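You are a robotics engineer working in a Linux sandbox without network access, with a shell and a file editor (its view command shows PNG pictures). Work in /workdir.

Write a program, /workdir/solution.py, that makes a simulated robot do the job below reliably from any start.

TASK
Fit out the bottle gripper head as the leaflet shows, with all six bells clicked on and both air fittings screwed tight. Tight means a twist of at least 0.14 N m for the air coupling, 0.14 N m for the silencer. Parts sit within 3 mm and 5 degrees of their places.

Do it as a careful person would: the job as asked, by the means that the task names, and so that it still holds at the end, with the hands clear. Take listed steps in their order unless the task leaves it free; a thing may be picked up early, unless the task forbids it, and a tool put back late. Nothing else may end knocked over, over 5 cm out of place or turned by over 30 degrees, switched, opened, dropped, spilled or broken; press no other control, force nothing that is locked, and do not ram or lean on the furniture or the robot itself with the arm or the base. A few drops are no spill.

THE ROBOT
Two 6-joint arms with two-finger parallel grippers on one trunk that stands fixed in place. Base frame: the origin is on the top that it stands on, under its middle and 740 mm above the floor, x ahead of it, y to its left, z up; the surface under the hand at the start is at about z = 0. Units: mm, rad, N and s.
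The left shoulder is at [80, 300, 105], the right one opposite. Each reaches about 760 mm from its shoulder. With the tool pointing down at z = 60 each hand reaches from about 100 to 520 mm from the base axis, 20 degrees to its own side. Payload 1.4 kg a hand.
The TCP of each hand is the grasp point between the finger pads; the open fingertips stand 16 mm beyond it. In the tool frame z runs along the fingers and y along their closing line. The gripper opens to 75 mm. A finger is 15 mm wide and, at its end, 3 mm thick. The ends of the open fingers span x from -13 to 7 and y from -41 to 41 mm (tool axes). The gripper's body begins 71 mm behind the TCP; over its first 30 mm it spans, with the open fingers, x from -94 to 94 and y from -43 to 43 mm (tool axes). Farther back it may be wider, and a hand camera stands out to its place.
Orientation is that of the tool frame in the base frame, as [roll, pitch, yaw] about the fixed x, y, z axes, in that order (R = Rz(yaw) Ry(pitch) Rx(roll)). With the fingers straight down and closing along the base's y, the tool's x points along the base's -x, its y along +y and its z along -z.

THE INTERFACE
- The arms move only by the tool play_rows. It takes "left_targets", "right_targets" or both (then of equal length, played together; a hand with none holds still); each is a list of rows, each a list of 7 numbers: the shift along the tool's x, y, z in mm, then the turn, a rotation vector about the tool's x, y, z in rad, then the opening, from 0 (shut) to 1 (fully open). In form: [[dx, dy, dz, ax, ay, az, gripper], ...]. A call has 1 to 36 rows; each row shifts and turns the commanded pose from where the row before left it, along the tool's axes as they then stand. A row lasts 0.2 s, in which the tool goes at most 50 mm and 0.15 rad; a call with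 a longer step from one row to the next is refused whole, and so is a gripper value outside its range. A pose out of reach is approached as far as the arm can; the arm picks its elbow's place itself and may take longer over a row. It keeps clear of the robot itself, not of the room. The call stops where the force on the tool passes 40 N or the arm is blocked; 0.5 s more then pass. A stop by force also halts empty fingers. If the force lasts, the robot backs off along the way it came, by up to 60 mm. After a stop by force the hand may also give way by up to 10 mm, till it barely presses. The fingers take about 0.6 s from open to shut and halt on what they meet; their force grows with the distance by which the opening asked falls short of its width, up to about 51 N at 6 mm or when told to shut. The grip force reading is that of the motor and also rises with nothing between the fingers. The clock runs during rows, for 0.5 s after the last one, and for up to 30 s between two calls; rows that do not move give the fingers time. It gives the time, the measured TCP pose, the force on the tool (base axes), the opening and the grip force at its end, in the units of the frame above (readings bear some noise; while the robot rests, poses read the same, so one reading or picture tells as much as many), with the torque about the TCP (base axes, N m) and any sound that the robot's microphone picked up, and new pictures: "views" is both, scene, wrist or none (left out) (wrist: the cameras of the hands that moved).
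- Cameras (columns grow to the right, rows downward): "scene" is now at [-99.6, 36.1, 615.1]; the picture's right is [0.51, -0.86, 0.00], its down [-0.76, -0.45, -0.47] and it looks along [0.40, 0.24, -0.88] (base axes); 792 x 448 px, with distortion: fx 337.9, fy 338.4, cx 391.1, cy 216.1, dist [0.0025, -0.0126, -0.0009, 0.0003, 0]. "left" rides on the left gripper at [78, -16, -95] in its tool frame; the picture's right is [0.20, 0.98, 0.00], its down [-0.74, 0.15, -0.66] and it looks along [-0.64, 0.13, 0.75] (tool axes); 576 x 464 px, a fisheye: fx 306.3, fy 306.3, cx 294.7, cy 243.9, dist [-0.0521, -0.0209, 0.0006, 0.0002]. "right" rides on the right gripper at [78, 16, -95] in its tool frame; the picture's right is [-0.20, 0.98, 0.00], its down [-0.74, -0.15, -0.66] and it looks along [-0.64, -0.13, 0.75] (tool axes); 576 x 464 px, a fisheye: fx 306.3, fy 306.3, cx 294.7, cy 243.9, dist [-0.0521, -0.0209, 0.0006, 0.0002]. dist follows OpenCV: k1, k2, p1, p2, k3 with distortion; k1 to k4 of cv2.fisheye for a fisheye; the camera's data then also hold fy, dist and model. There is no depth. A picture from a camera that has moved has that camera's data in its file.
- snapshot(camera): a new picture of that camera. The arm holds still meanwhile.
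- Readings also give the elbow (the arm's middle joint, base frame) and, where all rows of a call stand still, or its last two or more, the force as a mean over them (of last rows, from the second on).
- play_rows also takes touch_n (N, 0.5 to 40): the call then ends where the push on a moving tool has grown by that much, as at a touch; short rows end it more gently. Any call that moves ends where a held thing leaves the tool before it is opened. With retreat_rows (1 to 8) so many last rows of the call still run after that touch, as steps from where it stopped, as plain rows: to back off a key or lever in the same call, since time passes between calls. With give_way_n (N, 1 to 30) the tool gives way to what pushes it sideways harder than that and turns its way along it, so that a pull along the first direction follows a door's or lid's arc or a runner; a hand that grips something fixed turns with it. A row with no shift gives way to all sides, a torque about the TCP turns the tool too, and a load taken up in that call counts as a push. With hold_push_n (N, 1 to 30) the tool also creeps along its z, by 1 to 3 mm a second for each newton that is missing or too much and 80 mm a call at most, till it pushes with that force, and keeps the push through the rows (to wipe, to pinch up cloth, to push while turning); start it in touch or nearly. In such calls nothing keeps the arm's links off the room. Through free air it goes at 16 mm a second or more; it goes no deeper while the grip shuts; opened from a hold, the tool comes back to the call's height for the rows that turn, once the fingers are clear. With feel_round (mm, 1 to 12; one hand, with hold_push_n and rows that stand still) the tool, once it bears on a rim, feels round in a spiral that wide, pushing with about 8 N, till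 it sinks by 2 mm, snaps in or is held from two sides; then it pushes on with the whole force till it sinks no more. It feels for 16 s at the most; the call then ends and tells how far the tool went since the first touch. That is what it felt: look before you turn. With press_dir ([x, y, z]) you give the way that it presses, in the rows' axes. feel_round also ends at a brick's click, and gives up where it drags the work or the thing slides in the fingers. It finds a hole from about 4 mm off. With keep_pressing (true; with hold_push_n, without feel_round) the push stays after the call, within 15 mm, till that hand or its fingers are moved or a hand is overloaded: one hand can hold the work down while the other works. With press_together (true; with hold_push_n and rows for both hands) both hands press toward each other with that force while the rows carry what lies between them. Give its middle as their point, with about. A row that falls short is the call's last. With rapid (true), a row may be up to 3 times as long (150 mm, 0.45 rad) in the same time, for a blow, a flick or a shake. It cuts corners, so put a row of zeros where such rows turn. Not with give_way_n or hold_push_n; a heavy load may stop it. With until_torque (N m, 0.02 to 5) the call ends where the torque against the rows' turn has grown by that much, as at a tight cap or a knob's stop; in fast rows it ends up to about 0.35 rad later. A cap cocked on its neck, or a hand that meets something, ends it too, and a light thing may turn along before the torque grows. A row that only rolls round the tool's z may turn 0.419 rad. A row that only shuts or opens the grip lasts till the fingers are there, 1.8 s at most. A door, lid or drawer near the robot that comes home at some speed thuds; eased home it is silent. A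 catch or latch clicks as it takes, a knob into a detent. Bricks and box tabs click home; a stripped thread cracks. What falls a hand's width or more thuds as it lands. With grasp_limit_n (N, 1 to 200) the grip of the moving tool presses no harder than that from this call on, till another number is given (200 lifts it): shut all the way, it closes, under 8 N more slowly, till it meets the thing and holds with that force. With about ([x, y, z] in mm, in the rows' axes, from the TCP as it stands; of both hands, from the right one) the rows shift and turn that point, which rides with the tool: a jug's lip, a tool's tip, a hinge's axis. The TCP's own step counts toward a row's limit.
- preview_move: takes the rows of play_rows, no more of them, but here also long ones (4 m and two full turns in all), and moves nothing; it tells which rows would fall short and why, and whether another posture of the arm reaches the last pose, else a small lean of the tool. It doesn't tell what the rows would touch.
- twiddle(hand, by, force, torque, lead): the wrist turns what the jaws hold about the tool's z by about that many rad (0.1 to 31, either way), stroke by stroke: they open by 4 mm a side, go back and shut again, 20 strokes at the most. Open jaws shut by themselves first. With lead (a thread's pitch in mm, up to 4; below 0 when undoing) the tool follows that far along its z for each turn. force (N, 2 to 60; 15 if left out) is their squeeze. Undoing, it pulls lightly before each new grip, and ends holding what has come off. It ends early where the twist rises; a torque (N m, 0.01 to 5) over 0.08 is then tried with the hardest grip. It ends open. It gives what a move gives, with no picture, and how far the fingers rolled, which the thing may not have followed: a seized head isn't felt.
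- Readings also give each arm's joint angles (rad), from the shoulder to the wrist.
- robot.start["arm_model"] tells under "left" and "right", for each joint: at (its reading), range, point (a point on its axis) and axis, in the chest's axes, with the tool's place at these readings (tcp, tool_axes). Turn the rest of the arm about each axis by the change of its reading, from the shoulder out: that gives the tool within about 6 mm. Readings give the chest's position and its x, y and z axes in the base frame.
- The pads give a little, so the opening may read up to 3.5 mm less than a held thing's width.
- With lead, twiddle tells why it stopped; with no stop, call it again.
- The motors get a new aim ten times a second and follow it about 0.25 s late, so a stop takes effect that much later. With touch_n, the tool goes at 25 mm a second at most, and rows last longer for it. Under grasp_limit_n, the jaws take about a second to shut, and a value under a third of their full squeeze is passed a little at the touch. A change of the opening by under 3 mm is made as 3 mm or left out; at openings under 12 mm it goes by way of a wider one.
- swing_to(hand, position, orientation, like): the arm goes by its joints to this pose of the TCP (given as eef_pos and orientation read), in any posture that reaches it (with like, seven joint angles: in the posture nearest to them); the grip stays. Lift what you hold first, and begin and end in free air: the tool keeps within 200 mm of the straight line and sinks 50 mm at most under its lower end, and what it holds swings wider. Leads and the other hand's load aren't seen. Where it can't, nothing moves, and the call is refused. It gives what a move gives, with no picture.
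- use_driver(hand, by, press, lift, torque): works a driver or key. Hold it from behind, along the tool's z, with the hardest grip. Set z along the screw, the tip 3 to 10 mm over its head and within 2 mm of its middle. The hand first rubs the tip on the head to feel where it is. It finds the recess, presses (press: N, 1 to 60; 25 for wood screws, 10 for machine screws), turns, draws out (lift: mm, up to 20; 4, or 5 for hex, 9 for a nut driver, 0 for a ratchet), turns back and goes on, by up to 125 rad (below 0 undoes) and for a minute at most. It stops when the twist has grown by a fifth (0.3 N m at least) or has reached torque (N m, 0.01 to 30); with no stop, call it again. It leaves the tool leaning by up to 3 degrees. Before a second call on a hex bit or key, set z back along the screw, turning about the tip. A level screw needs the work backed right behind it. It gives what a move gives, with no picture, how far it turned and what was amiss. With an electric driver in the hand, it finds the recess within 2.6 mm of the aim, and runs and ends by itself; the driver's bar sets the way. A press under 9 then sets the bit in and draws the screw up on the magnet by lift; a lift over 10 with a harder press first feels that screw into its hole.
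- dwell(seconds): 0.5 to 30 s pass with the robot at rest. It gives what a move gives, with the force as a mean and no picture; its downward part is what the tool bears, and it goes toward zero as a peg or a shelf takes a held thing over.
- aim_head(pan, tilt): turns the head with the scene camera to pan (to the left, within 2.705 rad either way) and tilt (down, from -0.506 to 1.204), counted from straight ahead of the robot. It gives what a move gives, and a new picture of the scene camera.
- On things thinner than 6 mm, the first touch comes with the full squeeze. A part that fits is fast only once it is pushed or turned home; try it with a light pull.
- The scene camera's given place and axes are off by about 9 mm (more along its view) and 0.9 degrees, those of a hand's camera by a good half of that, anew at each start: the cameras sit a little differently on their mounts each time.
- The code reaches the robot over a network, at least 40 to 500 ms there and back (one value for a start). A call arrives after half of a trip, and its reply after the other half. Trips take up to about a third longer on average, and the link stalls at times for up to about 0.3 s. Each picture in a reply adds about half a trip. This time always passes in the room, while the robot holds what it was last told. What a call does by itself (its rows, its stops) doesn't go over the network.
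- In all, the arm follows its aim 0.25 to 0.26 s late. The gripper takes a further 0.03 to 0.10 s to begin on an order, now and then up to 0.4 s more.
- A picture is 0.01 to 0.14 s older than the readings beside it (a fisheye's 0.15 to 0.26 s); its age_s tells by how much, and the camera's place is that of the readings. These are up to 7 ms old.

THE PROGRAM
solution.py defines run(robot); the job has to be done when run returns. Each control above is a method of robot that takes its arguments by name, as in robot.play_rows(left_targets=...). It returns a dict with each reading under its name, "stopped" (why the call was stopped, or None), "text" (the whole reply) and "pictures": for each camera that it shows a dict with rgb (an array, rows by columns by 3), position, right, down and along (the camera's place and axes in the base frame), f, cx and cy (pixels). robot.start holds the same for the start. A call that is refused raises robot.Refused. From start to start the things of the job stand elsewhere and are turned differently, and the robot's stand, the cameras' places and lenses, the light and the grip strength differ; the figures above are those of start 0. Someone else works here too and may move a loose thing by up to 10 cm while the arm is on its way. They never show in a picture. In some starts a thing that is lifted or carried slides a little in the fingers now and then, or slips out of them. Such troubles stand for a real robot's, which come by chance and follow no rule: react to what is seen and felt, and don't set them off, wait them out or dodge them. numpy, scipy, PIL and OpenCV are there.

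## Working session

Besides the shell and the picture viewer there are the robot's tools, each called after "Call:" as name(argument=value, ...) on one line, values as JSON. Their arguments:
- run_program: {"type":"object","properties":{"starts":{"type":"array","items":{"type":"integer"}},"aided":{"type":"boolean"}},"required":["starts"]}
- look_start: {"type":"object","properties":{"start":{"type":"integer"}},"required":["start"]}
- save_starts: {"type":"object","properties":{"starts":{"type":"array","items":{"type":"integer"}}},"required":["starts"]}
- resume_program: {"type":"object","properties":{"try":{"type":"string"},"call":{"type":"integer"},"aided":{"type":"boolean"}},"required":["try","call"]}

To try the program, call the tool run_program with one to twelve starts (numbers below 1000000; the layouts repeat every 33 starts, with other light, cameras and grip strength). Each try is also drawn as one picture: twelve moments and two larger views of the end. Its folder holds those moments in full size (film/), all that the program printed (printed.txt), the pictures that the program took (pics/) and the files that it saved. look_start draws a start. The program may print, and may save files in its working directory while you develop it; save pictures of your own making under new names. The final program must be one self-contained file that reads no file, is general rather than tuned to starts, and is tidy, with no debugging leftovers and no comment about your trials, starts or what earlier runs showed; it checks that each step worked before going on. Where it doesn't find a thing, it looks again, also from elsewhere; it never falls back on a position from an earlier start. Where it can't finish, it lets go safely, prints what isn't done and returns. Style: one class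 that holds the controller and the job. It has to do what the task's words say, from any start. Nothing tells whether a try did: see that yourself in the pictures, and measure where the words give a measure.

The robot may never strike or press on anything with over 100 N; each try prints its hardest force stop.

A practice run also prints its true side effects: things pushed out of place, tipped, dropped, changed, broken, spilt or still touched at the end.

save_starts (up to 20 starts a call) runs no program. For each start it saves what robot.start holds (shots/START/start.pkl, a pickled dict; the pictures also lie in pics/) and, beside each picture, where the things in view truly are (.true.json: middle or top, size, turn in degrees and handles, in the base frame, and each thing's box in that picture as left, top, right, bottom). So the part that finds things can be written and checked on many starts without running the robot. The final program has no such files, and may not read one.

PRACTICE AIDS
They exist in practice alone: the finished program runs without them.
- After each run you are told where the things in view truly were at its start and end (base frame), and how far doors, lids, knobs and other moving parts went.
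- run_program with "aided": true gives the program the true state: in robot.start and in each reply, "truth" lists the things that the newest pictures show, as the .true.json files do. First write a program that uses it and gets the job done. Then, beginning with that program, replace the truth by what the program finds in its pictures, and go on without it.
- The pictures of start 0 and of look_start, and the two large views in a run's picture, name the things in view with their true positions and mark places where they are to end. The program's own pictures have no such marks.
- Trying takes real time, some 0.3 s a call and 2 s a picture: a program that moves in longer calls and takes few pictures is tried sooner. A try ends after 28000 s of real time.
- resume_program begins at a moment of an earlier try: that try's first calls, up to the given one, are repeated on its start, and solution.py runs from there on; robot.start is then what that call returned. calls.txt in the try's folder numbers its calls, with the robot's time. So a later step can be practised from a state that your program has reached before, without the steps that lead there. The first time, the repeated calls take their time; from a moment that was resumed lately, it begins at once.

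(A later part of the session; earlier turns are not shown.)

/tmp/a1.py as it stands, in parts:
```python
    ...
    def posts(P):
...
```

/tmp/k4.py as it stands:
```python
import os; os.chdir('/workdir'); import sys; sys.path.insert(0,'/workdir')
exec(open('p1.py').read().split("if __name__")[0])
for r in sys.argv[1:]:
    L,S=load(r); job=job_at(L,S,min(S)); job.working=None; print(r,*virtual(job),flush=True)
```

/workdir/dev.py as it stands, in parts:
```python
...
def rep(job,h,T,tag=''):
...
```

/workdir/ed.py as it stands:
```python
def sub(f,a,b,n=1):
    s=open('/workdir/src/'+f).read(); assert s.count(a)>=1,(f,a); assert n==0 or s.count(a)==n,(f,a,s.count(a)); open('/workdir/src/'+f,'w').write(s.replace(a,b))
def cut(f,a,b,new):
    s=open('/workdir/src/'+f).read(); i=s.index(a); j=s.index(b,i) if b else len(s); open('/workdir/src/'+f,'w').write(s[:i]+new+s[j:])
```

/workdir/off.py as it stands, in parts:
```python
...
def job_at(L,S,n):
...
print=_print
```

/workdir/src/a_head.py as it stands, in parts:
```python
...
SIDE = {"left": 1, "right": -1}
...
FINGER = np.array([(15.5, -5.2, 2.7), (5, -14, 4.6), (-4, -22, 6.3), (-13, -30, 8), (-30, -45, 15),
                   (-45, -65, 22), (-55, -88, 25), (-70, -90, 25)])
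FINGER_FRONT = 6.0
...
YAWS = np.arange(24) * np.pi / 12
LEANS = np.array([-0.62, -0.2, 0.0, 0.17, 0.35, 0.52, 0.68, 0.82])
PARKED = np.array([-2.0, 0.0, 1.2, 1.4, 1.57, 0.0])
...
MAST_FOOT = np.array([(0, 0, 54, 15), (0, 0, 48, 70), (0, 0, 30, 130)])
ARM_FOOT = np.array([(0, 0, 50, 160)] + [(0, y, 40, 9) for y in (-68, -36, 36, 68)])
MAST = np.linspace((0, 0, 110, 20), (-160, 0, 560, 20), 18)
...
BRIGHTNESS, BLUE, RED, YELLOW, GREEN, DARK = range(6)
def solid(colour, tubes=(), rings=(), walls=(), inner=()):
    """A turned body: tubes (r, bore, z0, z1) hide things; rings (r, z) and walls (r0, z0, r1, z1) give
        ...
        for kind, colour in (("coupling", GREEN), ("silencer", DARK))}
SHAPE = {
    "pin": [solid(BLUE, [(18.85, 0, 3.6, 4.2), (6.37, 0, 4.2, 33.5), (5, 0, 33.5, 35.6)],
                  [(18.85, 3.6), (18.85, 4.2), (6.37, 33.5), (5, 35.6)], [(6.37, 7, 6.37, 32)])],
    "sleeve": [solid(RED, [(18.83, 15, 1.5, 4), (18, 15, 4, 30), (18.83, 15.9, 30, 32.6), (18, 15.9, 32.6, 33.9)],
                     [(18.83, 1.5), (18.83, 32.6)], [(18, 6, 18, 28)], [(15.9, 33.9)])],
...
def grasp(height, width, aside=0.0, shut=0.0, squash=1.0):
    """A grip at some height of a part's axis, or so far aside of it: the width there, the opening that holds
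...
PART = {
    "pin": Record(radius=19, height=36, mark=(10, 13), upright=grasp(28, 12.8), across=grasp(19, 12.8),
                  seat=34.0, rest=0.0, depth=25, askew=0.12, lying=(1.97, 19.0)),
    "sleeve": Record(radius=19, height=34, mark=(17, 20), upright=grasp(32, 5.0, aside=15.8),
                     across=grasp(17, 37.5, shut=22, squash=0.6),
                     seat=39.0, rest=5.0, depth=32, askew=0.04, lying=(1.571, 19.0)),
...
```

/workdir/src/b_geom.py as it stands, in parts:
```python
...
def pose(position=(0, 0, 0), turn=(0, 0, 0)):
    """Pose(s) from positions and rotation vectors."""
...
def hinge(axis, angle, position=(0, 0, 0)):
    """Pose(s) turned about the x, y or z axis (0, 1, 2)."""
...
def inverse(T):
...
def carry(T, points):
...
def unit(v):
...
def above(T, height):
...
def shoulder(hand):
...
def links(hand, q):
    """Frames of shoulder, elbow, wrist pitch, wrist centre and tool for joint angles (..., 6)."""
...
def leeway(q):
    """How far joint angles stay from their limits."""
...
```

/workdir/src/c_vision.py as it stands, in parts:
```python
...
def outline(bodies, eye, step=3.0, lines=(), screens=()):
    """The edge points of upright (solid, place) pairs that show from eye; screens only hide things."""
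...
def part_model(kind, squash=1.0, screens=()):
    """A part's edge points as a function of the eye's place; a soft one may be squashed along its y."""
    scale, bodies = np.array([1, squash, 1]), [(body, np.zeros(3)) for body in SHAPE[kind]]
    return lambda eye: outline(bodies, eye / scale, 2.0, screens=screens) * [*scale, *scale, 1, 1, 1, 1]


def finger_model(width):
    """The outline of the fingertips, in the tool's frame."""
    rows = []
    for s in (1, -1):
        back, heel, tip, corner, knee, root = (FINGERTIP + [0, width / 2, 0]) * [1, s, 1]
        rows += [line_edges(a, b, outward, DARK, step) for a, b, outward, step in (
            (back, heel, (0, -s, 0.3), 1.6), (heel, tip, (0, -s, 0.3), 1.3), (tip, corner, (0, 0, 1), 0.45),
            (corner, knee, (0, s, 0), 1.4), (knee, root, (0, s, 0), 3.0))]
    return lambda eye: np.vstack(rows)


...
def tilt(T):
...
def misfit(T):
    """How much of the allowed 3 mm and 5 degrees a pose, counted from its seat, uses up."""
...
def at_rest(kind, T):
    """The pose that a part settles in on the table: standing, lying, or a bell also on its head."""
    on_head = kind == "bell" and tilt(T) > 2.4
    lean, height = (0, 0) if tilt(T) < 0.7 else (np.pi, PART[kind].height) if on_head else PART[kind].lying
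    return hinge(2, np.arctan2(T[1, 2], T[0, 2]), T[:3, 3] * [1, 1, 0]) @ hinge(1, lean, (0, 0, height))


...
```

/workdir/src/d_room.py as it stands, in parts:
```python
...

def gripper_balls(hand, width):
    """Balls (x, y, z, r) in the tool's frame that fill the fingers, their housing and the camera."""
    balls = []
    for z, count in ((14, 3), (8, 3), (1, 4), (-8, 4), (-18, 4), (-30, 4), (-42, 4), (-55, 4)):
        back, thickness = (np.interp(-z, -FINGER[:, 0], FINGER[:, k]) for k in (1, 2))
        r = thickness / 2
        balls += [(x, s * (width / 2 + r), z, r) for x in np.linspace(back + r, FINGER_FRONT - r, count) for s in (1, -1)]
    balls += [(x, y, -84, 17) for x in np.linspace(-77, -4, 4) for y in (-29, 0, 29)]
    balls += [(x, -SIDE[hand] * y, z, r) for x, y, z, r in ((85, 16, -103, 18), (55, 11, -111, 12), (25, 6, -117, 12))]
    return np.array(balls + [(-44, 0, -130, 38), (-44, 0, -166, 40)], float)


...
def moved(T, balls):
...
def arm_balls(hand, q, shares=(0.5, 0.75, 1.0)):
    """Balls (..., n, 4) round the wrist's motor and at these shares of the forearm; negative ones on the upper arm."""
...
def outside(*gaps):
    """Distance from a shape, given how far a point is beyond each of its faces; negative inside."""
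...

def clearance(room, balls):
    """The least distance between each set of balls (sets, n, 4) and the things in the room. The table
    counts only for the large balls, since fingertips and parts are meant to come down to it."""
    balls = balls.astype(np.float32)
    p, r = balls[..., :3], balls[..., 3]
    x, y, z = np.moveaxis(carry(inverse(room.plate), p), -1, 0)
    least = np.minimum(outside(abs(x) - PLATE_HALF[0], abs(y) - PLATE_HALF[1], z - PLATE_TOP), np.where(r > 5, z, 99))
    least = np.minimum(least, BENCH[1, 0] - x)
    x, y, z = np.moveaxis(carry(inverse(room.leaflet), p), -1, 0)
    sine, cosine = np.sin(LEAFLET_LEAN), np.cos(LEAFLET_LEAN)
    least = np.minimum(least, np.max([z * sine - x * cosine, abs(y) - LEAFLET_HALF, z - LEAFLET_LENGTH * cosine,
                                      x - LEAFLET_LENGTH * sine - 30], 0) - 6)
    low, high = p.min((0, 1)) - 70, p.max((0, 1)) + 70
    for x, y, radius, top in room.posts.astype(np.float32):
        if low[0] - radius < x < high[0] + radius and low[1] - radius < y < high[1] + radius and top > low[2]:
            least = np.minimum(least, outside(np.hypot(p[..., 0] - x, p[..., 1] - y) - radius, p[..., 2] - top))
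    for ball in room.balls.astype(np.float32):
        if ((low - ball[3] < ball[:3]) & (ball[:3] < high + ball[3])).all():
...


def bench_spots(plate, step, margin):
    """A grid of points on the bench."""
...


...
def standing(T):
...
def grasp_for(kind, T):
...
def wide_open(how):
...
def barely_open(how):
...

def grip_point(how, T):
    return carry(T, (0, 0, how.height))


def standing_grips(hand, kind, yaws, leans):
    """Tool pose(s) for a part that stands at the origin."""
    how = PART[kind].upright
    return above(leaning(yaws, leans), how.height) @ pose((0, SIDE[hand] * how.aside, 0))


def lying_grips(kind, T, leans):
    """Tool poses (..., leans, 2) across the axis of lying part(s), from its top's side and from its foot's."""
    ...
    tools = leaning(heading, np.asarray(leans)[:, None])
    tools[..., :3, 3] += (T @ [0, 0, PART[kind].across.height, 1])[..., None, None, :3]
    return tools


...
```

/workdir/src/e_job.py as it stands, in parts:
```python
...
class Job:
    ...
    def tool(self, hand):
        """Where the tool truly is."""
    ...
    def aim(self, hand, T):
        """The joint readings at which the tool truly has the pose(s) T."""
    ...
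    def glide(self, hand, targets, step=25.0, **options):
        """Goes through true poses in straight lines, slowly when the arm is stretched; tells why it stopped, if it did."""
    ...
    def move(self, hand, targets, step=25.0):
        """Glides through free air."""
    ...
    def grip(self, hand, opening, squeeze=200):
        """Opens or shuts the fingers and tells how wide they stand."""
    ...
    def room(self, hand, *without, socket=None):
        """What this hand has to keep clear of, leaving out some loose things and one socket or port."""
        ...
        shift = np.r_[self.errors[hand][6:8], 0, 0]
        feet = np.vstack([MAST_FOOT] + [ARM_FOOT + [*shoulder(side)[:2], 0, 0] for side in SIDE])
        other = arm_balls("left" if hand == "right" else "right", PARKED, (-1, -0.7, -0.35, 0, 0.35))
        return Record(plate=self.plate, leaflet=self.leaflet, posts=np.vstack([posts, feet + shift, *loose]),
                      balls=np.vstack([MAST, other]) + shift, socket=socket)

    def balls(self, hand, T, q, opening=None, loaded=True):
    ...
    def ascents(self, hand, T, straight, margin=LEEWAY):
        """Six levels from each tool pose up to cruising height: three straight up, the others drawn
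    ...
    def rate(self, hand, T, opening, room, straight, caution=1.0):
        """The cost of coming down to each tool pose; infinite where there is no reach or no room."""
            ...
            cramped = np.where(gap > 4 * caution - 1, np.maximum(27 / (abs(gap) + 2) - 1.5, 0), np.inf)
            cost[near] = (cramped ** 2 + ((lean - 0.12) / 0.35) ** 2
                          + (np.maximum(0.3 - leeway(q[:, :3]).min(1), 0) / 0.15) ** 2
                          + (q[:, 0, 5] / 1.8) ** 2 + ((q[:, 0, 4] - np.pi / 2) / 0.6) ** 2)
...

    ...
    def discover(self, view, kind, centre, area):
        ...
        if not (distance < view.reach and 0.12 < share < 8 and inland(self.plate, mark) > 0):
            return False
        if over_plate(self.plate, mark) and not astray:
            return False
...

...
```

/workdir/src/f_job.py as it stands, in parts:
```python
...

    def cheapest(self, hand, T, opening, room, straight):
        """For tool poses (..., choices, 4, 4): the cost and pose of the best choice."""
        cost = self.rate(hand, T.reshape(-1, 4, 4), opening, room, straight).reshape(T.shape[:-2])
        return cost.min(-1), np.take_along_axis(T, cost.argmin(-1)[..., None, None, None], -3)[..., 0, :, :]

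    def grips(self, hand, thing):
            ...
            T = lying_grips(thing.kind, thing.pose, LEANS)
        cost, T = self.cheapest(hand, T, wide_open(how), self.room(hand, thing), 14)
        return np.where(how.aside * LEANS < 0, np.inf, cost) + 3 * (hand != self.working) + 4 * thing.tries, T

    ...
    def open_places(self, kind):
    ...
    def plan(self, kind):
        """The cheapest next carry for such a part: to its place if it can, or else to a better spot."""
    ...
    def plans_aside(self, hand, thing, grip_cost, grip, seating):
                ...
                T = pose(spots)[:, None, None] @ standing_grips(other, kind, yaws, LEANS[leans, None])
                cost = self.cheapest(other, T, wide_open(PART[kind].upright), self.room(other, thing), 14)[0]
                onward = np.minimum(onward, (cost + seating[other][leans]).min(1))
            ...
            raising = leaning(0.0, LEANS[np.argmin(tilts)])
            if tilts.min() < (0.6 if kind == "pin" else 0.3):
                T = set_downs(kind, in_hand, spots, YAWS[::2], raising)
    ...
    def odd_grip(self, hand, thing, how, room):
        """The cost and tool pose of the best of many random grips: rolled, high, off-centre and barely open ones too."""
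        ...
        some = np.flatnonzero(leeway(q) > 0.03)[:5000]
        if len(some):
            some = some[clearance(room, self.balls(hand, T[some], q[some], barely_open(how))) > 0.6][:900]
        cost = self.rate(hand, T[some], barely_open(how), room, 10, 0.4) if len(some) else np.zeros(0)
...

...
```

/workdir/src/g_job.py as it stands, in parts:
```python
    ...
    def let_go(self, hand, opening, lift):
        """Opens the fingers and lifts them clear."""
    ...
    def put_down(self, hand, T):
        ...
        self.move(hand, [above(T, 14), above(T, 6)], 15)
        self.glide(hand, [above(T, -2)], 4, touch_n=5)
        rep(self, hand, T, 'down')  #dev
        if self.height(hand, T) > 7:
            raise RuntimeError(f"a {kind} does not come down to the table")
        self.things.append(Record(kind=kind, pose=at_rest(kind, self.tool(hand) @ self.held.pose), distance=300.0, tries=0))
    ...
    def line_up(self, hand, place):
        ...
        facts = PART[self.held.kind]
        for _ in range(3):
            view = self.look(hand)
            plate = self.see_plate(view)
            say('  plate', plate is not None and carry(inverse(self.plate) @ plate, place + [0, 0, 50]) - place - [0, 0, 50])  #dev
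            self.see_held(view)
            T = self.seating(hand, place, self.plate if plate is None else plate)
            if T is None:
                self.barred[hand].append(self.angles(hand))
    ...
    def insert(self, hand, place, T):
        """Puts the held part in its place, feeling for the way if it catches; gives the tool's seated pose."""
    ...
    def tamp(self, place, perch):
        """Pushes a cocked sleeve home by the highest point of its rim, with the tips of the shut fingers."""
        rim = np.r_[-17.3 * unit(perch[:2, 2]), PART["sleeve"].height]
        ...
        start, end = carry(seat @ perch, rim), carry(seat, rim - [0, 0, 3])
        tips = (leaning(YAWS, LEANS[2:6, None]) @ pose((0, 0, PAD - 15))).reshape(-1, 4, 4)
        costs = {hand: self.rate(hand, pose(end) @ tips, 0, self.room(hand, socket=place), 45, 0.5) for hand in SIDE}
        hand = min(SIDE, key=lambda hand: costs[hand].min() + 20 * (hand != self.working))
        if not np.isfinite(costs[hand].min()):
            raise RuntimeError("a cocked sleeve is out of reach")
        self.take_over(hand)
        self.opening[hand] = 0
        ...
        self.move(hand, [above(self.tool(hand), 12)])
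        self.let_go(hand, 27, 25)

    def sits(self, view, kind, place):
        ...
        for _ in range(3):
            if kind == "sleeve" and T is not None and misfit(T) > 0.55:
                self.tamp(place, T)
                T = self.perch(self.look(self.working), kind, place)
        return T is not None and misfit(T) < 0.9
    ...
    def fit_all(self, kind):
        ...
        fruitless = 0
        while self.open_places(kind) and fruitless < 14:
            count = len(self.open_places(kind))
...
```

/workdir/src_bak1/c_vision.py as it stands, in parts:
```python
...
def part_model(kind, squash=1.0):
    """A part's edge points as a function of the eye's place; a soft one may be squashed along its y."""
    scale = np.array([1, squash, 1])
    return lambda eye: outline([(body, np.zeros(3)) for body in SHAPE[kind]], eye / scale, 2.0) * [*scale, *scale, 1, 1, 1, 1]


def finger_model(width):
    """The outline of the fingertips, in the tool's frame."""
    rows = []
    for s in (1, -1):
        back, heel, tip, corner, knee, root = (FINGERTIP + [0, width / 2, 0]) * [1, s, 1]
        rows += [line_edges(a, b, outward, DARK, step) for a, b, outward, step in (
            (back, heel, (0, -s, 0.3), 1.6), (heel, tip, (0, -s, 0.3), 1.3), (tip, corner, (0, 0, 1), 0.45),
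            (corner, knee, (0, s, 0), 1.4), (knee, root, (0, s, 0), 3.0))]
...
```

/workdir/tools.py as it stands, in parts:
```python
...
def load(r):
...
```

View /workdir/v/a.png

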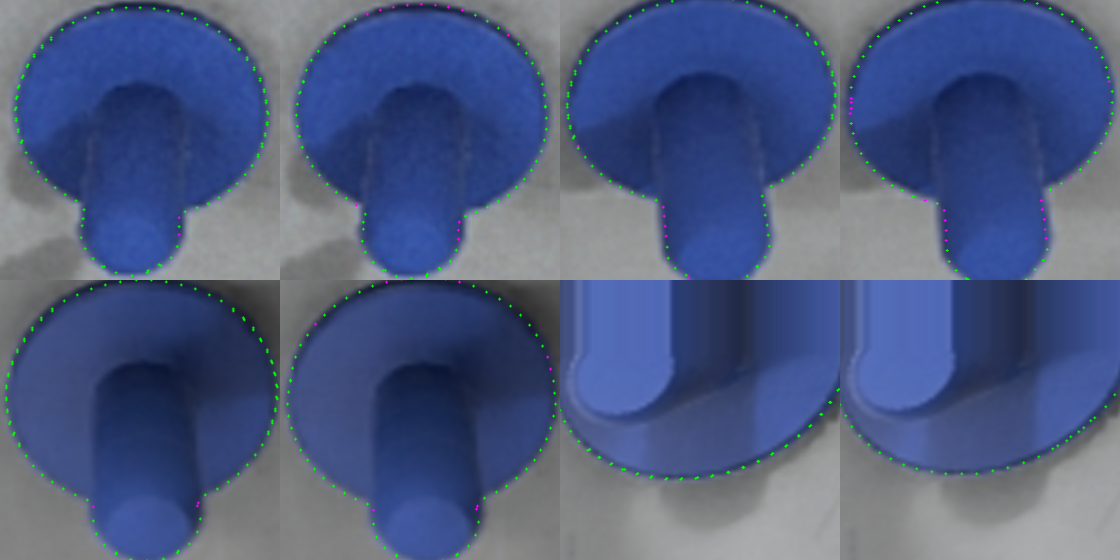

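```bash
cd /workdir && cat runs/022_start25/say.txt | awk -F'[][]' '$2>=430 && $2<=530' | cut -c1-200 | head -60; cat runs/022_start29/say.txt | awk -F'[][]' '$2>=118 && $2<=200' | cut -c1-200 | head -50
```

```text
[432]   sits (1.0, array([-0.51,  0.23,  0.75, -0.08, -0.  ,  0.  ]))
[432] bell left cost -5.1 [321. 457.   0.] 0 -> [-41.26   0.     0.  ] lean 9 t 728.7
[436]   pick (0.92, array([-0.96, -1.32,  0.72]))
[436]   grooves [59.28  2.41]
[439]   grip 52.8 58.4 [-0.02  0.97  2.02]
[441] stopped: stopped in row 5 (left hand): the held thing left the tool; the commanded pose is now the measured one
[441] !! Trying again: a move was stopped: stopped in row 5 (left hand): the held thing left the tool; the commanded pose is now the measured one
[447] search [418. 538.  20.] 2.0 {'bell': 1}
[448] search [418. 538.  20.] 2.0 {'bell': 1}
[450] bell left cost -1.9 [566. 534.  -0.] 0 -> [-41.26  82.52   0.  ] lean 29 t 756.5
[453]   pick (0.89, array([ 1.3 , -3.36,  1.63]))
[453]   grooves [9.79 1.47]
[456]   grip 52.2 58.0 [-2.3  -1.45 -1.5 ]
[461]   plate [-0.12  0.65 -0.26]
[461]   held [0.84, 0.91] [-0.37 -0.06 -1.8  -0.1  -0.13  0.09]
[461]   grooves [5.83 0.96]
[463]    over off [-0.   0.2  1.2] [0.  0.1 0. ] F [-0.2, -0.1, 0.1] Mz 0.02 w 51.5 54.2  
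[464]    lower off [-0.2 -1.  12.9] [-0.2 -0.1 -0.3] F [-0.9, 0.3, 0.2] Mz 0.01 w 51.5 54.9  T
[465]    lower off [-0.8 -0.6 11.4] [-0.3  0.3 -0.2] F [-0.5, 0.5, -1.5] Mz 0.0 w 51.5 54.6  T
[466]    lower off [-0.7 -1.1  1.6] [-0.1 -0.2 -0.2] F [-0.4, -0.3, 4.3] Mz -0.01 w 51.5 54.3  
[467]    press off [-1.1  0.6 -4.3] [ 0.2 -0.  -0. ] F [-7.9, -5.3, 27.5] Mz 0.18 w 51.5 54.0 snap 
[468]    eased off [-1.   0.7 -3.7] [ 0.2  0.1 -0.1] F [-4.6, -2.9, 11.2] Mz 0.01 w 51.5 54.6  
[471]   sits (0.94, array([-0.67, -0.46,  0.71,  0.24, -0.1 , -0.  ]))
[471] bell left cost 58.5 [355. 649.  28.] 90 -> [225. 639.  34.] lean 9 t 787.5
[475]   pick (1.0, array([ 2.47, -1.22,  0.25]))
[475]   grooves [81.44  0.96]
[478]   grip 52.8 57.8 [ 0.15 -0.2   0.74]
[483]   held [0.94, 0.94] [-1.    0.04 -1.17 -0.    0.04 -0.03]
[483]   grooves [165.23   2.18]
[485]    down off [-0.3  0.1  7.2] [0.1 0.  0.2] F [0.1, -0.6, -1.1] Mz 0.02 w 51.5 58.1  T
[485] !! Trying again: a bell does not come down to the table
[488] stopped: stopped in row 5 (left hand): the held thing left the tool; the commanded pose is now the measured one
[488] !! Trying again: a move was stopped: stopped in row 5 (left hand): the held thing left the tool; the commanded pose is now the measured one
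[494] bell left cost -5.2 [326. 619.   1.] 0 -> [-41.26   0.     0.  ] lean 9 t 827.8
[497]   pick (0.97, array([ 0.85, -1.65, -0.03]))
[497]   grooves [15.45  0.72]
[501]   grip 52.2 58.4 [-1.46  0.06  0.82]
[506]   plate [-0.31  0.1   0.18]
[506]   held [0.74, 0.7] [ 0.11 -0.04 -1.02  0.07  0.14 -0.01]
[506]   grooves [52.97  1.16]
[508]    over off [-0.9 -0.3 -1. ] [-0.  -0.   0.1] F [1.9, 0.6, 0.6] Mz 0.02 w 52.2 57.8  
[509]    lower off [0.2 1.2 5.9] [-0.2  0.1  0.1] F [-0.2, 0.2, 0.9] Mz 0.03 w 52.2 58.6  
[510]    lower off [-0.5 -0.7  1.8] [-0.1  0.2 -0.4] F [-0.3, 1.1, 0.0] Mz -0.03 w 52.2 57.8  
[511]    press off [-0.6  0.3 -3. ] [ 0.2 -0.2 -0.1] F [1.4, 2.0, 22.5] Mz 0.11 w 52.2 57.7 snap 
[512]    eased off [-0.5  0.2 -1.9] [ 0.2 -0.3 -0.1] F [-1.2, 1.5, 7.9] Mz 0.07 w 52.2 57.1  
[515]   sits (0.9, array([-0.43,  0.05,  0.65, -0.12,  0.  ,  0.  ]))
[515] coupling left cost 55.8 [218. 474.  13.] 90 -> [223. 639.  21.] lean 0 t 857.9
[519]   pick (0.82, array([ 0.93,  1.1 , -0.07]))
[522]   grip 25.9 58.4 [-1.07  0.9   0.26]
[527]   held [0.86, 0.85] [-0.96  0.02 -0.39  0.    0.11 -0.07]
[529]    down off [-0.4 -0.5 -0.1] [-0.   0.   0.2] F [1.1, -0.5, 1.7] Mz 0.01 w 25.9 57.9  T
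[118]    lower off [-1.2  0.1  0.4] [ 0.1 -0.1  0.2] F [0.4, -0.1, 1.1] Mz 0.03 w 12.4 59.4  T
[123]   sits 1.0 0.0
[123] pin right cost 6.6 [ 189. -316.    0.] 0 -> [-41.26 -82.52   0.  ] lean 9 t 231.5
[127]   pick (0.89, array([-0.65,  0.68,  0.28]))
[128] !! Trying again: the robot is in its own way
[134] search [ 179. -380.   20.] 2.0 {'bell': 1}
[135] pin right cost 7.3 [ 188. -316.    0.] 0 -> [ 364. -476.   33.] lean 18 t 251.8
[138]   pick (0.88, array([-0.58, -0.02, -0.72]))
[138] pin right cost 7.8 [ 188. -316.   -0.] 0 -> [ 366. -476.   33.] lean 14 t 262.3
[142]   pick (0.9, array([-0.23, -0.23,  0.4 ]))
[143] !! Trying again: the robot is in its own way
[149] pin right cost 13.1 [ 188. -316.    0.] 0 -> [ 368. -484.   33.] lean 25 t 283.1
[151] !! Trying again: the robot is in its own way
[157] pin right cost 12.1 [ 188. -316.    0.] 0 -> [ 365. -475.   35.] lean 1 t 305.2
[160]   pick (0.95, array([ 0.57, -0.25,  0.87]))
[163]   grip 12.6 58.9 [0.83 0.3  0.09]
[165] !! Trying again: the robot is in its own way
[171]   held [0.98, 1.0] [ 0.07  0.09  0.24  0.06 -0.14 -0.01]
[173]    down off [0.2 1.2 3.5] [ 0.2 -0.   0.1] F [1.3, -1.7, 1.6] Mz -0.02 w 12.6 58.9  T
[175] search [ 109. -416.   20.] 2.0 {'bell': 1}
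[176] pin right cost -4.7 [ 443. -301.    0.] 0 -> [-41.26 -82.52   0.  ] lean 9 t 345.4
[180]   pick (0.0, array([-0.,  0., -0.]))
[180] pin right cost -4.7 [ 397. -389.    1.] 0 -> [-41.26 -82.52   0.  ] lean 9 t 353.1
[184]   pick (0.95, array([-0.53, -1.37,  0.27]))
[187]   grip 12.4 59.4 [ 0.37 -0.35  0.4 ]
[192]   plate [-0.04  0.13  0.43]
[192]   held [0.85, 0.91] [ 0.62  0.07  0.12  0.06 -2.15 -0.02]
[195]    over off [ 0.3 -0.2 -1.2] [0.1 0.  0.2] F [0.5, 1.3, -0.4] Mz -0.03 w 12.4 58.8  
[196]    lower off [-0.7  0.8  4.5] [-0.1  0.2  0.3] F [-0.4, -0.7, 0.8] Mz 0.04 w 12.4 59.0  
[197]    lower off [-0.4  0.2  0.3] [-0.1  0.1 -0.1] F [-1.0, -0.1, 1.9] Mz 0.03 w 12.4 58.9  T
```

```bash
cd /workdir && cat > /tmp/e.py <<'E'
from ed import *
# pin shape
cut('a_head.py','SHAPE = {','    "sleeve": [solid(RED','''# Seen from above, the rim of a pin's flange is too dark to show as blue.
PIN, PIN_FROM_ABOVE = ([solid(BLUE, [(18.85, 0, low, 4.2), (6.37, 0, 4.2, 33.5), (5, 0, 33.5, 35.6)],
                              [(18.85, low), (18.85, 4.2), (6.37, 33.5), (5, 35.6)], [(6.37, 7, 6.37, 32)])]
                       for low in (0.5, 3.6))
SHAPE = {
    "pin": PIN,
''')
sub('a_head.py','across=grasp(19, 12.8)','across=grasp(26, 12.8)')
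cut('c_vision.py','    scale, bodies = np.array([1, squash, 1])','def finger_model','''    scale = np.array([1, squash, 1])

    def model(eye):
        shape = PIN_FROM_ABOVE if kind == "pin" and unit(eye)[2] > 0.3 else SHAPE[kind]
        edges = outline([(body, np.zeros(3)) for body in shape], eye / scale, 2.0, screens=screens)
        return edges * [*scale, *scale, 1, 1, 1, 1]

    return model


''')
sub('c_vision.py','''    lean, height = (0, 0) if tilt(T) < 0.7 else (np.pi, PART[kind].height) if on_head else PART[kind].lying
''','''    on_foot = tilt(T) < (1.0 if kind == "pin" else 0.7)
    lean, height = (0, 0) if on_foot else (np.pi, PART[kind].height) if on_head else PART[kind].lying
''')
sub('f_job.py','(0.6 if kind == "pin" else 0.3)','(0.8 if kind == "pin" else 0.3)')
sub('d_room.py','''def grip_point(how, T):
    return carry(T, (0, 0, how.height))
''','''def grip_point(how, T):
    """Where the pads take part(s); high enough for the fingertips to clear the table."""
    return np.maximum((T @ [0, 0, how.height, 1])[..., :3], (-np.inf, -np.inf, 12))


def on_flange(kind, T, tools):
    """Which tool poses would shut the fingers on the flange of a pin."""
    edges = [(x, 6.4, z) for z in range(-40, 16, 2) for x in (FINGER_FRONT, finger_at(z)[0])]
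    x, y, z = np.moveaxis(carry(inverse(T) @ tools.reshape(-1, 4, 4), edges), -1, 0)
    return (kind == "pin") & ((z < 5.5) & (np.hypot(x, y) < 20)).any(1).reshape(tools.shape[:-2])
''')
sub('d_room.py','''    tools[..., :3, 3] += (T @ [0, 0, PART[kind].across.height, 1])[..., None, None, :3]
''','''    tools[..., :3, 3] += grip_point(PART[kind].across, T)[..., None, None, :]
''')
sub('d_room.py','''def gripper_balls(hand, width):''','''def finger_at(z):
    """The back edge and the thickness of a finger at some tool z."""
    return [np.interp(-z, -FINGER[:, 0], FINGER[:, k]) for k in (1, 2)]


def gripper_balls(hand, width):''')
sub('d_room.py','''(np.interp(-z, -FINGER[:, 0], FINGER[:, k]) for k in (1, 2))
        r =''','''finger_at(z)
        r =''')
sub('f_job.py','''    def cheapest(self, hand, T, opening, room, straight):
        """For tool poses (..., choices, 4, 4): the cost and pose of the best choice."""
        cost = self.rate(hand, T.reshape(-1, 4, 4), opening, room, straight).reshape(T.shape[:-2])
''','''    def cheapest(self, hand, T, opening, room, ruled_out=False):
        """For grips (..., choices, 4, 4): the cost and tool pose of the best choice."""
        cost = np.where(ruled_out, np.inf, self.rate(hand, T.reshape(-1, 4, 4), opening, room, 14).reshape(T.shape[:-2]))
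''')
sub('f_job.py','self.cheapest(hand, T, wide_open(how), self.room(hand, thing), 14)','self.cheapest(hand, T, wide_open(how), self.room(hand, thing), on_flange(thing.kind, thing.pose, T))')
sub('f_job.py','self.room(other, thing), 14)[0]','self.room(other, thing))[0]')
sub('f_job.py','''        if len(some):
            some = some[clearance(''','''        some = some[~on_flange(thing.kind, thing.pose, T[some])]
        if len(some):
            some = some[clearance(''')
# the robot's own body
cut('d_room.py','    low, high = p.min((0, 1)) - 70','def bench_spots','''    return np.minimum((least - r).min(-1), spacing(room.posts, room.balls, balls))


''')
sub('d_room.py','''def clearance(room, balls):''','''def spacing(posts, others, balls):
    """The least distance between each set of balls (sets, n, 4) and some posts and other balls."""
    p, least = balls[..., :3].astype(np.float32), np.float32(999)
    low, high = p.min((0, 1)) - 90, p.max((0, 1)) + 90
    for x, y, radius, top in posts.astype(np.float32):
        if low[0] - radius < x < high[0] + radius and low[1] - radius < y < high[1] + radius and top > low[2]:
            least = np.minimum(least, outside(np.hypot(p[..., 0] - x, p[..., 1] - y) - radius, p[..., 2] - top))
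    for ball in others.astype(np.float32):
        if ((low - ball[3] < ball[:3]) & (ball[:3] < high + ball[3])).all():
            least = np.minimum(least, np.linalg.norm(p - ball[:3], axis=-1) - ball[3] - 8)
    return (least - balls[..., 3]).min(-1)


def own_body(hand):
    """Posts and balls that fill the robot's feet, its mast and its other arm, parked."""
    feet = np.vstack([MAST_FOOT] + [ARM_FOOT + [*shoulder(side)[:2], 0, 0] for side in SIDE])
    return feet, np.vstack([MAST, arm_balls("left" if hand == "right" else "right", PARKED, (-1, -0.7, -0.35, 0, 0.35))])


def body_gap(hand, q):
    """How far the robot, which goes by its readings, takes its hand and forearm to be from its own body."""
    bulk = moved(links(hand, q)[-1], gripper_balls(hand, 0)[-17:])
    return spacing(*own_body(hand), np.concatenate([bulk, arm_balls(hand, q)], -2))


def clearance(room, balls):''')
sub('e_job.py','''        feet = np.vstack([MAST_FOOT] + [ARM_FOOT + [*shoulder(side)[:2], 0, 0] for side in SIDE])
        other = arm_balls("left" if hand == "right" else "right", PARKED, (-1, -0.7, -0.35, 0, 0.35))
        return Record(plate=self.plate, leaflet=self.leaflet, posts=np.vstack([posts, feet + shift, *loose]),
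                      balls=np.vstack([MAST, other]) + shift, socket=socket)
''','''        feet, body = own_body(hand)
        return Record(plate=self.plate, leaflet=self.leaflet, posts=np.vstack([posts, feet + shift, *loose]),
                      balls=body + shift, socket=socket)
''')
sub('e_job.py','''            cost[near] = (cramped ** 2 + ((lean - 0.12) / 0.35) ** 2
''','''            hugging = np.maximum(40 - body_gap(hand, q[:, ::2].reshape(-1, 6)).reshape(-1, 3).min(1), 0) / 7
            cost[near] = (cramped ** 2 + hugging ** 2 + ((lean - 0.12) / 0.35) ** 2
''')
# put down
sub('g_job.py','''        self.glide(hand, [above(T, -2)], 4, touch_n=5)
        rep(self, hand, T, 'down')  #dev
        if self.height(hand, T) > 7:
''','''        for _ in range(3):
            self.glide(hand, [above(T, -2)], 4, touch_n=5)
            rep(self, hand, T, 'down')  #dev
            if self.height(hand, T) < 3.5:
                break
        if self.height(hand, T) > 7:
''')
# tamp
sub('g_job.py','"""Pushes a cocked sleeve home by the highest point of its rim, with the tips of the shut fingers."""','"""Pushes a cocked sleeve home by the top of its rim, with the tips of the shut fingers; False if out of reach."""')
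sub('g_job.py','LEANS[2:6, None]','LEANS[2:, None]')
sub('g_job.py','self.room(hand, socket=place), 45, 0.5)','self.room(hand, socket=place), 26, 0.4)')
sub('g_job.py','''            raise RuntimeError("a cocked sleeve is out of reach")
''','''            return False
''')
sub('g_job.py','''        self.let_go(hand, 27, 25)
''','''        self.opening[hand] = 27
        self.move(hand, self.ascents(hand, self.tool(hand)[None], 0)[0, 4:5])
        return True
''')
sub('g_job.py','''            if kind == "sleeve" and T is not None and misfit(T) > 0.55:
                self.tamp(place, T)
''','''            if kind == "sleeve" and T is not None and misfit(T) > 0.55 and self.tamp(place, T):
''')
sub('g_job.py','fruitless < 14','fruitless < 30')
E
PYTHONPATH=. python3 /tmp/e.py && cat > /tmp/a3.py <<'E'
import os; os.environ['OMP_NUM_THREADS']=os.environ['OPENBLAS_NUM_THREADS']='1'
os.chdir('/workdir'); import sys; sys.path.insert(0,'/workdir')
exec(open('off.py').read())
import time
def show(job,p):
    if p is None: return print('  none')
    q=job.aim(p.hand,job.ascents(p.hand,p.grip[None],14)[0])
    print('  ',p.hand,'cost %.1f'%p.cost,p.thing.pose[:3,3].round(),'lean',int(np.degrees(np.arccos(-p.grip[2,2]))),'q',q[0],'gap',body_gap(p.hand,q).round(),'->',p.place if p.place is not None else (p.goal[:3,3].round(),int(np.degrees(tilt(p.goal@inverse(p.grip)@p.thing.pose)))))
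for run,n,kind in (('022_start7',419,'bell'),('022_start7',487,'bell'),('022_start29',123,'pin'),('022_start29',500,'coupling'),('022_start29',500,'bell'),('022_start30',476,'coupling'),('022_start18',145,'pin'),('022_start18',182,'pin'),('022_start18',282,'pin'),('022_start18',298,'pin')):
    L,S=load(run); job=job_at(L,S,n); job.barred={h:[] for h in SIDE}; print(run,n,kind)
    if not job.open_places(kind): continue
    t=time.time(); show(job,job.plan(kind)); print('   %.1fs'%(time.time()-t))
for side in (0,1):
    T=hinge(1,1.97,(0,0,19)); print(on_flange('pin',T,lying_grips('pin',T,LEANS))[:,side])
E
python3 /tmp/a3.py
```

```text
022_start7 419 bell
   right cost -7.5 [181. 185.   0.] lean 20 q [1.36 0.79 1.   0.9  1.59 0.08] gap [38. 40. 43. 53. 66. 76.] -> [-41.26 -82.52   0.  ]
   0.4s
022_start7 487 bell
   left cost -0.5 [ 41. 143.   1.] lean 29 q [ 1.85 -0.62  2.57  1.1   2.04  1.31] gap [26. 26. 26. 25. 38. 45.] -> [-41.26  82.52   0.  ]
   0.1s
022_start29 123 pin
   right cost 21.0 [ 189. -316.    0.] lean 9 q [-0.09 -0.6   2.58  1.1   1.44 -0.86] gap [13. 13. 14. 14. 33. 46.] -> [-41.26 -82.52   0.  ]
   0.6s
022_start29 500 coupling
   right cost 68.0 [125. 173.  13.] lean 20 q [1.46 0.7  1.25 0.87 1.65 0.27] gap [22. 22. 22. 30. 38. 50.] -> (array([ 397., -476.,   21.]), 90)
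   1.1s
022_start29 500 bell
022_start30 476 coupling
   left cost 57.7 [160. 389.  12.] lean 11 q [-1.07 -0.28  2.55  1.03  1.5   0.58] gap [34. 34. 34. 34. 35. 32.] -> (array([335., 468.,  21.]), 89)
   0.6s
022_start18 145 pin
   right cost 3.0 [ 516. -541.   18.] lean 22 q [-0.52  0.92  0.9   0.95  1.44 -0.28] gap [954. 954. 954. 954. 954. 954.] -> (array([ 335., -521.,   22.]), 112)
   2.3s
022_start18 182 pin
   right cost 42.4 [ 557. -460.   20.] lean 11 q [-0.42  1.02  0.71  1.31  1.75  1.6 ] gap [954. 954. 954. 954. 954. 954.] -> (array([ 332., -519.,   21.]), 112)
   2.3s
022_start18 282 pin
   right cost 59.5 [ 289. -525.   19.] lean 9 q [-0.86  0.34  1.83  0.8   1.6   0.22] gap [954. 954. 954. 954. 954. 954.] -> (array([ 362., -521.,   20.]), 112)
   1.0s
022_start18 298 pin
   right cost 10.2 [ 376. -506.   19.] lean 38 q [-0.9   0.48  1.69  1.06  0.9  -1.66] gap [954. 954. 954. 954. 954. 954.] -> (array([ 268., -520.,   39.]), 38)
   1.4s
[ True  True  True  True  True  True False False]
[False False False False  True  True  True  True]
```

```bash
cd /workdir && cat > /tmp/e.py <<'E'
from ed import *
sub('d_room.py','def body_gap(hand, q):','def body_gap(hand, q, opening):')
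sub('d_room.py','gripper_balls(hand, 0)[-17:]','gripper_balls(hand, opening)[-25:]')
sub('e_job.py','''            hugging = np.maximum(40 - body_gap(hand, q[:, ::2].reshape(-1, 6)).reshape(-1, 3).min(1), 0) / 7
''','''            gap = body_gap(hand, q[:, ::2].reshape(-1, 6), opening).reshape(-1, 3).min(1)
            hugging = np.where(gap > 20 * caution - 5, np.maximum(40 - gap, 0) / 7, np.inf)
''')
E
PYTHONPATH=. python3 /tmp/e.py && sed -i 's/body_gap(p.hand,q)/body_gap(p.hand,q,p.opening)/' /tmp/a3.py && python3 /tmp/a3.py | head -13; ls runs | grep -E '^0(15|16|17|18|21|22)' | tr '\n' ' '
```

```text
022_start7 419 bell
   left cost -6.0 [181. 185.   0.] lean 29 q [ 1.01 -0.63  2.58  0.88  2.01  0.94] gap [53. 53. 53. 52. 58. 75.] -> [-41.26  82.52   0.  ]
   0.4s
022_start7 487 bell
   left cost 3.1 [ 41. 143.   1.] lean 29 q [ 1.81 -0.74  2.62  1.02  1.98  0.99] gap [20. 20. 20. 20. 25. 45.] -> [-41.26  82.52   0.  ]
   0.2s
022_start29 123 pin
   right cost 20.3 [ 189. -316.    0.] lean 3 q [-0.02 -0.53  2.54  1.14  1.52 -0.81] gap [17. 17. 17. 18. 23. 30.] -> (array([ 366., -476.,   40.]), 0)
   4.4s
022_start29 500 coupling
   right cost 72.2 [125. 173.  13.] lean 20 q [1.46 0.7  1.25 0.87 1.65 0.27] gap [17. 17. 17. 19. 38. 50.] -> (array([ 397., -476.,   21.]), 90)
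   1.2s
022_start29 500 bell
015_start1 015_start12 015_start19 015_start2 015_start21 015_start22 015_start27 015_start28 015_start29 015_start31 015_start32 015_start7 016_start0 016_start3 016_start4 016_start5 016_start6 016_start8 017_start5 017_start6 017_start8 018_start0 018_start1 018_start12 018_start19 018_start2 018_start21 018_start22 018_start27 018_start5 018_start6 018_start7 018_start8 021_start10 021_start11 021_start13 021_start14 021_start15 021_start16 021_start17 021_start27 021_start3 021_start4 021_start7 021_start9 022_start17 022_start18 022_start20 022_start22 022_start23 022_start24 022_start25 022_start26 022_start28 022_start29 022_start30 022_start7 
```

```bash
cd /workdir && cat > /tmp/a4.py <<'E'
import os; os.environ['OMP_NUM_THREADS']=os.environ['OPENBLAS_NUM_THREADS']='1'
os.chdir('/workdir'); import sys; sys.path.insert(0,'/workdir')
exec(open('off.py').read())
for run,n,kind,at in (('022_start7',487,'bell',(41,143)),('022_start29',123,'pin',(189,-316)),('022_start29',500,'coupling',(125,173))):
    L,S=load(run); job=job_at(L,S,n); job.barred={h:[] for h in SIDE}
    th=min(job.things,key=lambda t:np.linalg.norm(t.pose[:2,3]-at)); print(run,th.kind,th.pose[:3,2])
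    for h in SIDE:
        how=grasp_for(kind,th.pose)
        T=(pose(th.pose[:3,3]) @ standing_grips(h,kind,YAWS,LEANS[:,None]) if standing(th.pose) else lying_grips(kind,th.pose,LEANS)).reshape(-1,4,4)
        c=job.rate(h,T,wide_open(how),job.room(h,th),14,0.25); ok=np.flatnonzero(np.isfinite(c))
        if not len(ok): continue
        q=job.aim(h,T[ok]); g=body_gap(h,q,wide_open(how))
        for i in np.argsort(-g)[:5]: print('  ',h,'gap %.0f cost %.1f'%(g[i],c[ok[i]]),'lean',int(np.degrees(np.arccos(-T[ok[i],2,2])*np.sign(-T[ok[i],2,0]))),q[i],'leeway %.2f'%leeway(q[i]))
        cost,G=job.odd_grip(h,th,how,job.room(h,th))
        if G is not None: q=job.aim(h,G[None]); print('   odd',cost,q,body_gap(h,q,barely_open(how)))
E
python3 /tmp/a4.py
```

```text
022_start7 bell [-0. -0.  1.]
   left gap 62 cost 5.8 lean -35 [1.05 0.24 2.2  1.33 1.24 0.45] leeway 0.21
   left gap 55 cost 5.5 lean -35 [0.92 0.16 2.29 1.27 1.17 0.57] leeway 0.26
   left gap 51 cost 1.0 lean -11 [ 1.28 -0.12  2.32  1.18  1.44  0.5 ] leeway 0.36
   left gap 50 cost 1.0 lean -11 [ 1.19 -0.17  2.36  1.17  1.41  0.67] leeway 0.37
   left gap 48 cost 0.2 lean 0 [ 1.36 -0.31  2.41  1.1   1.53  0.59] leeway 0.34
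   odd 0.5908151940191855 [[ 1.42 -0.44  2.47  1.07  1.62  0.79]] [41.35]
   right gap 51 cost 8.6 lean -35 [1.36 0.49 1.74 0.59 0.98 1.97] leeway 0.09
   right gap 39 cost 6.4 lean -35 [1.34 0.67 1.44 0.9  0.94 1.63] leeway 0.43
   right gap 38 cost 5.2 lean 46 [ 1.48  0.33  1.86  0.23  0.97 -0.65] leeway 0.94
   right gap 31 cost 7.4 lean 46 [ 1.45  0.45  1.67  0.51  0.82 -0.99] leeway 0.79
   right gap 29 cost 8.9 lean 46 [ 1.43  0.61  1.39  0.9   0.75 -1.37] leeway 0.55
   odd 4.494269419974154 [[ 1.52  0.33  1.84  0.27  1.11 -0.54]] [37.9]
022_start29 pin [-0.  0.  1.]
   right gap 13 cost 25.7 lean 9 [-0.09 -0.6   2.58  1.1   1.44 -0.86] leeway 0.14
   right gap 12 cost 95.5 lean 9 [-0.08 -0.61  2.58  1.14  1.42 -1.1 ] leeway 0.30
   right gap 11 cost 50.0 lean 0 [ 0.07 -0.45  2.53  1.11  1.57 -0.71] leeway 0.11
   right gap 11 cost 40.3 lean -35 [-1.26 -0.16  2.63  1.15  1.14  0.76] leeway 0.38
   right gap 9 cost 86.9 lean -11 [ 0.19 -0.25  2.46  1.14  1.68 -0.57] leeway 0.08
   odd 22.522069968318128 [[-0.05 -0.55  2.55  1.13  1.5  -0.82]] [15.02]
022_start29 coupling [ 0.37  0.93 -0.  ]
   left gap 16 cost 20.3 lean 29 [ 0.85 -0.8   2.73  0.94  1.1  -1.07] leeway 0.06
   left gap 16 cost 19.3 lean -11 [ 1.48 -0.16  2.43  1.01  1.66 -0.49] leeway 0.08
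   left gap 14 cost 21.1 lean 20 [ 1.08 -0.7   2.67  0.91  1.3  -0.86] leeway 0.06
   left gap 10 cost 25.4 lean 9 [ 1.26 -0.54  2.6   0.92  1.46 -0.71] leeway 0.05
   left gap 10 cost 25.5 lean 0 [ 1.38 -0.37  2.53  0.95  1.57 -0.6 ] leeway 0.06
   odd 4.000133611339907 [[ 1.33 -0.52  2.58  0.96  1.46 -0.9 ]] [34.64]
   right gap 18 cost 12.2 lean 29 [1.47 0.55 1.54 0.57 1.7  0.27] leeway 0.69
   right gap 17 cost 12.8 lean 20 [1.46 0.7  1.25 0.87 1.65 0.27] leeway 0.42
   right gap 11 cost 20.7 lean 38 [1.49 0.45 1.77 0.29 1.75 0.26] leeway 0.95
   right gap 10 cost 35.4 lean 9 [1.44 0.93 0.84 1.23 1.6  0.26] leeway 0.14
   right gap 9 cost 26.9 lean 46 [1.51 0.39 1.94 0.04 1.8  0.25] leeway 1.11
   odd 3.7189295037443464 [[ 1.45  0.46  1.75  0.32  1.55 -0.02]] [32.63]
```

```bash
cd /workdir && cat > /tmp/e.py <<'E'
from ed import *
sub('e_job.py','np.where(gap > 20 * caution - 5, np.maximum(40 - gap, 0) / 7, np.inf)','np.where(gap > 33 * caution - 10, np.maximum(40 - gap, 0) / 5, np.inf)')
E
PYTHONPATH=. python3 /tmp/e.py && python3 /tmp/a3.py | head -13; 
(python3 /tmp/k4.py 018_start0 018_start1 018_start12 018_start19 018_start2 018_start21 018_start5 018_start6 018_start8 021_start10 021_start11 021_start13 021_start14 021_start15 021_start16 > /tmp/k4a.txt 2>&1 &) ; python3 /tmp/k4.py 021_start27 021_start3 021_start4 021_start9 022_start17 022_start18 022_start20 022_start22 022_start23 022_start24 022_start25 022_start26 022_start28 022_start29 022_start30 022_start7 > /tmp/k4b.txt 2>&1; sleep 5; cut -c1-330 /tmp/k4a.txt /tmp/k4b.txt
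```

```text
022_start7 419 bell
   left cost -6.0 [181. 185.   0.] lean 29 q [ 1.01 -0.63  2.58  0.88  2.01  0.94] gap [53. 53. 53. 52. 58. 75.] -> [-41.26  82.52   0.  ]
   0.4s
022_start7 487 bell
   left cost 4.3 [ 41. 143.   1.] lean 9 q [ 1.47 -0.47  2.48  1.05  1.64  0.69] gap [41. 41. 41. 41. 44. 52.] -> (array([173.,  51.,  44.]), 0)
   1.9s
022_start29 123 pin
   right cost 30.9 [ 189. -316.    0.] lean 3 q [-0.02 -0.53  2.54  1.14  1.52 -0.81] gap [17. 17. 17. 18. 23. 30.] -> (array([ 366., -476.,   40.]), 0)
   4.3s
022_start29 500 coupling
   left cost 1.1 [125. 173.  13.] lean 1 q [ 0.95 -0.43  2.56  0.97  1.58  0.64] gap [40. 40. 40. 40. 44. 50.] -> (array([391., 181.,  23.]), 90)
   9.7s
022_start29 500 bell
018_start0 25 12 1.6 pir[635, -47]>[228, -9] l46 c11; slr[316, -231]>[203, -9] l9 c3; sil[468, 246]>[240, 639]ly l0 c59
018_start1 25 13 2.1 pir[551, -584]>[217, -606] l38 c6; ber[598, -23]>[242, -631] l46 c10; cor[206, 103]>[274, -616]ly l9 c55
018_start12 25 20 8.5 bel[454, 176]>[462, 207]ly l9 c61; bel[462, 207]>[171, 132] l38 c10
018_start19 27 18 4.3 pil[305, 76]>[288, 568] l7 c14; sll[637, 2]>[263, 618] l46 c11; slr[151, 267]>[216, -6] l46 c22; bel[491, 766]>[238, 593] l46 c8; col[389, 433]>[254, -27]ly l0 c59
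018_start2 26 15 1.8 pir[565, -93]>[222, -13] l29 c6; pir[615, -26]>[247, 36] l46 c11; pir[141, 232]>[247, 36] l46 c16; sil[171, 434]>[284, 606]ly l9 c59
018_start21 28 21 2.7 pir[638, -235]>[416, -500] l38 c5; pir[680, -349]>[416, -500] l46 c8; slr[727, -420]>[416, -430] l53 c14; bel[-46, 206]>[189, 83] l9 c0; bel[-125, 92]>[189, 83] l0 c3; cor[-73, -120]>[446, -416]ly l0 c56
018_start5 25 15 3.8 pil[358, -130]>[369, 436] l19 c20; slr[645, -254]>[463, -289] l38 c5; col[421, 265]>[381, 415]ly l0 c56
018_start6 24 13 3.7 pil[354, -125]>[397, 316] l19 c19; col[424, 33]>[385, 370]ly l11 c58
018_start8 27 15 1.9 pir[542, -218]>[184, -85] l20 c4; pir[608, -17]>[208, -35] l38 c10; slr[386, -204]>[208, -10] l9 c3; bel[577, 598]>[244, 615] l38 c6; sil[320, 443]>[357, 537]ly l11 c70
021_start10 24 16 7.1 slr[670, -357]>[438, -286] l38 c7
021_start11 24 10 1.0 col[440, 429]>[446, 327]ly l0 c59; sil[226, 379]>[404, 262]ly l9 c56
021_start13 24 13 2.0 bel[589, 76]>[205, 43] l38 c8; sil[534, -5]>[291, 0]ly l29 c64
021_start14 24 10 0.9 pir[324, -323]>[200, -64] l9 c3; sil[283, 529]>[397, 474]ly l0 c59
021_start15 28 16 4.6 pir[364, -261]>[179, -90] l9 c3; slr[394, -361]>[204, -65] l9 c3; bel[565, 545]>[328, 484] l38 c5; col[238, 567]>[412, 475]ly l0 c59; sil[384, 471]>[415, 464]ly l9 c55
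021_start16 24 14 1.6 cor[117, 137]>[435, -221]ly l0 c59; sil[435, 207]>[459, 313]ly l0 c59
021_start27 26 16 4.0 pir[591, -578]>[396, -479] l38 c6; pir[221, -255]>[296, -579] l7 c26; bel[225, 339]>[174, 96] l9 c3; sir[431, -161]>[382, -486]ly l0 c59
021_start3 23 11 1.3 cor[420, 7]>[432, -426]ly l9 c63
021_start4 23 10 1.4 sil[420, 147]>[443, 299]ly l0 c59
021_start9 27 17 5.8 slr[616, -607]>[406, -485] l46 c8; bel[396, 289]>[186, -8] l9 c3; bel[176, 258]>[186, -8] l0 c3; bel[551, 153]>[186, -8] l20 c5
022_start17 24 16 5.7 slr[615, -206]>[200, -65] l29 c7
022_start18 27 21 8.3 slr[540, -710]>[262, -598] l46 c8; bel[484, 214]>[226, 1] l9 c0; ber[603, 32]>[262, -623] l46 c8; cor[472, -297]>[295, -608]ly l0 c56
022_start20 25 13 2.7 slr[448, -767]>[262, -650] l38 c5; slr[580, -629]>[262, -650] l38 c6; bel[510, 147]>[227, 23] l20 c4
022_start22 32 28 3.4 pir[658, -283]>[346, -459] l38 c6; pir[771, -180]>[399, -406] l60 c37; pir[709, -74]>[417, -389] l52 c15; slr[496, -464]>[395, -458]ly l20 c59; slr[395, -458]>[344, -458] l35 c10; slr[777, -282]>[417, -389] l58 c30; slr[735, -347]>[417, -389] l51 c12; slr[715, -449]>[435, -371] l53 c13; bel[-104, 16]>[231, 
022_start23 22 8 0.7 
022_start24 26 12 1.7 pir[634, -453]>[400, -542] l38 c6; pir[626, -543]>[75, -666] l46 c8; bel[187, 270]>[176, 108] l11 c5; col[438, 268]>[457, 194]ly l9 c62
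022_start25 26 15 2.2 pil[524, -63]>[244, -10] l38 c5; pir[260, -265]>[219, -35] l9 c3; col[217, 475]>[229, 650]ly l0 c56; sil[478, 395]>[284, 608]ly l9 c59
022_start26 24 10 1.4 slr[463, -102]>[196, -84] l9 c3; sil[419, 349]>[408, 445]ly l9 c55
022_start28 27 12 0.9 slr[562, -187]>[291, -100] l20 c2; slr[637, -170]>[291, -100] l38 c8; bel[154, 325]>[193, 599] l35 c10; col[409, 218]>[280, 593]ly l0 c59; sil[293, 463]>[328, 515]ly l0 c59
022_start29 25 15 4.3 pir[188, -314]>[369, -478] l5 c42; bel[563, 188]>[364, 96] l20 c6; col[126, 172]>[401, 166]ly l20 c62
022_start30 24 11 1.1 pir[660, -220]>[328, -157] l38 c6; col[161, 388]>[395, 344]ly l0 c55
022_start7 27 22 6.0 pir[674, -217]>[336, -461] l46 c9; pir[721, -156]>[407, -425] l51 c13; slr[782, -416]>[389, -443] l62 c44; sil[322, 289]>[217, -10]ly l29 c64
```

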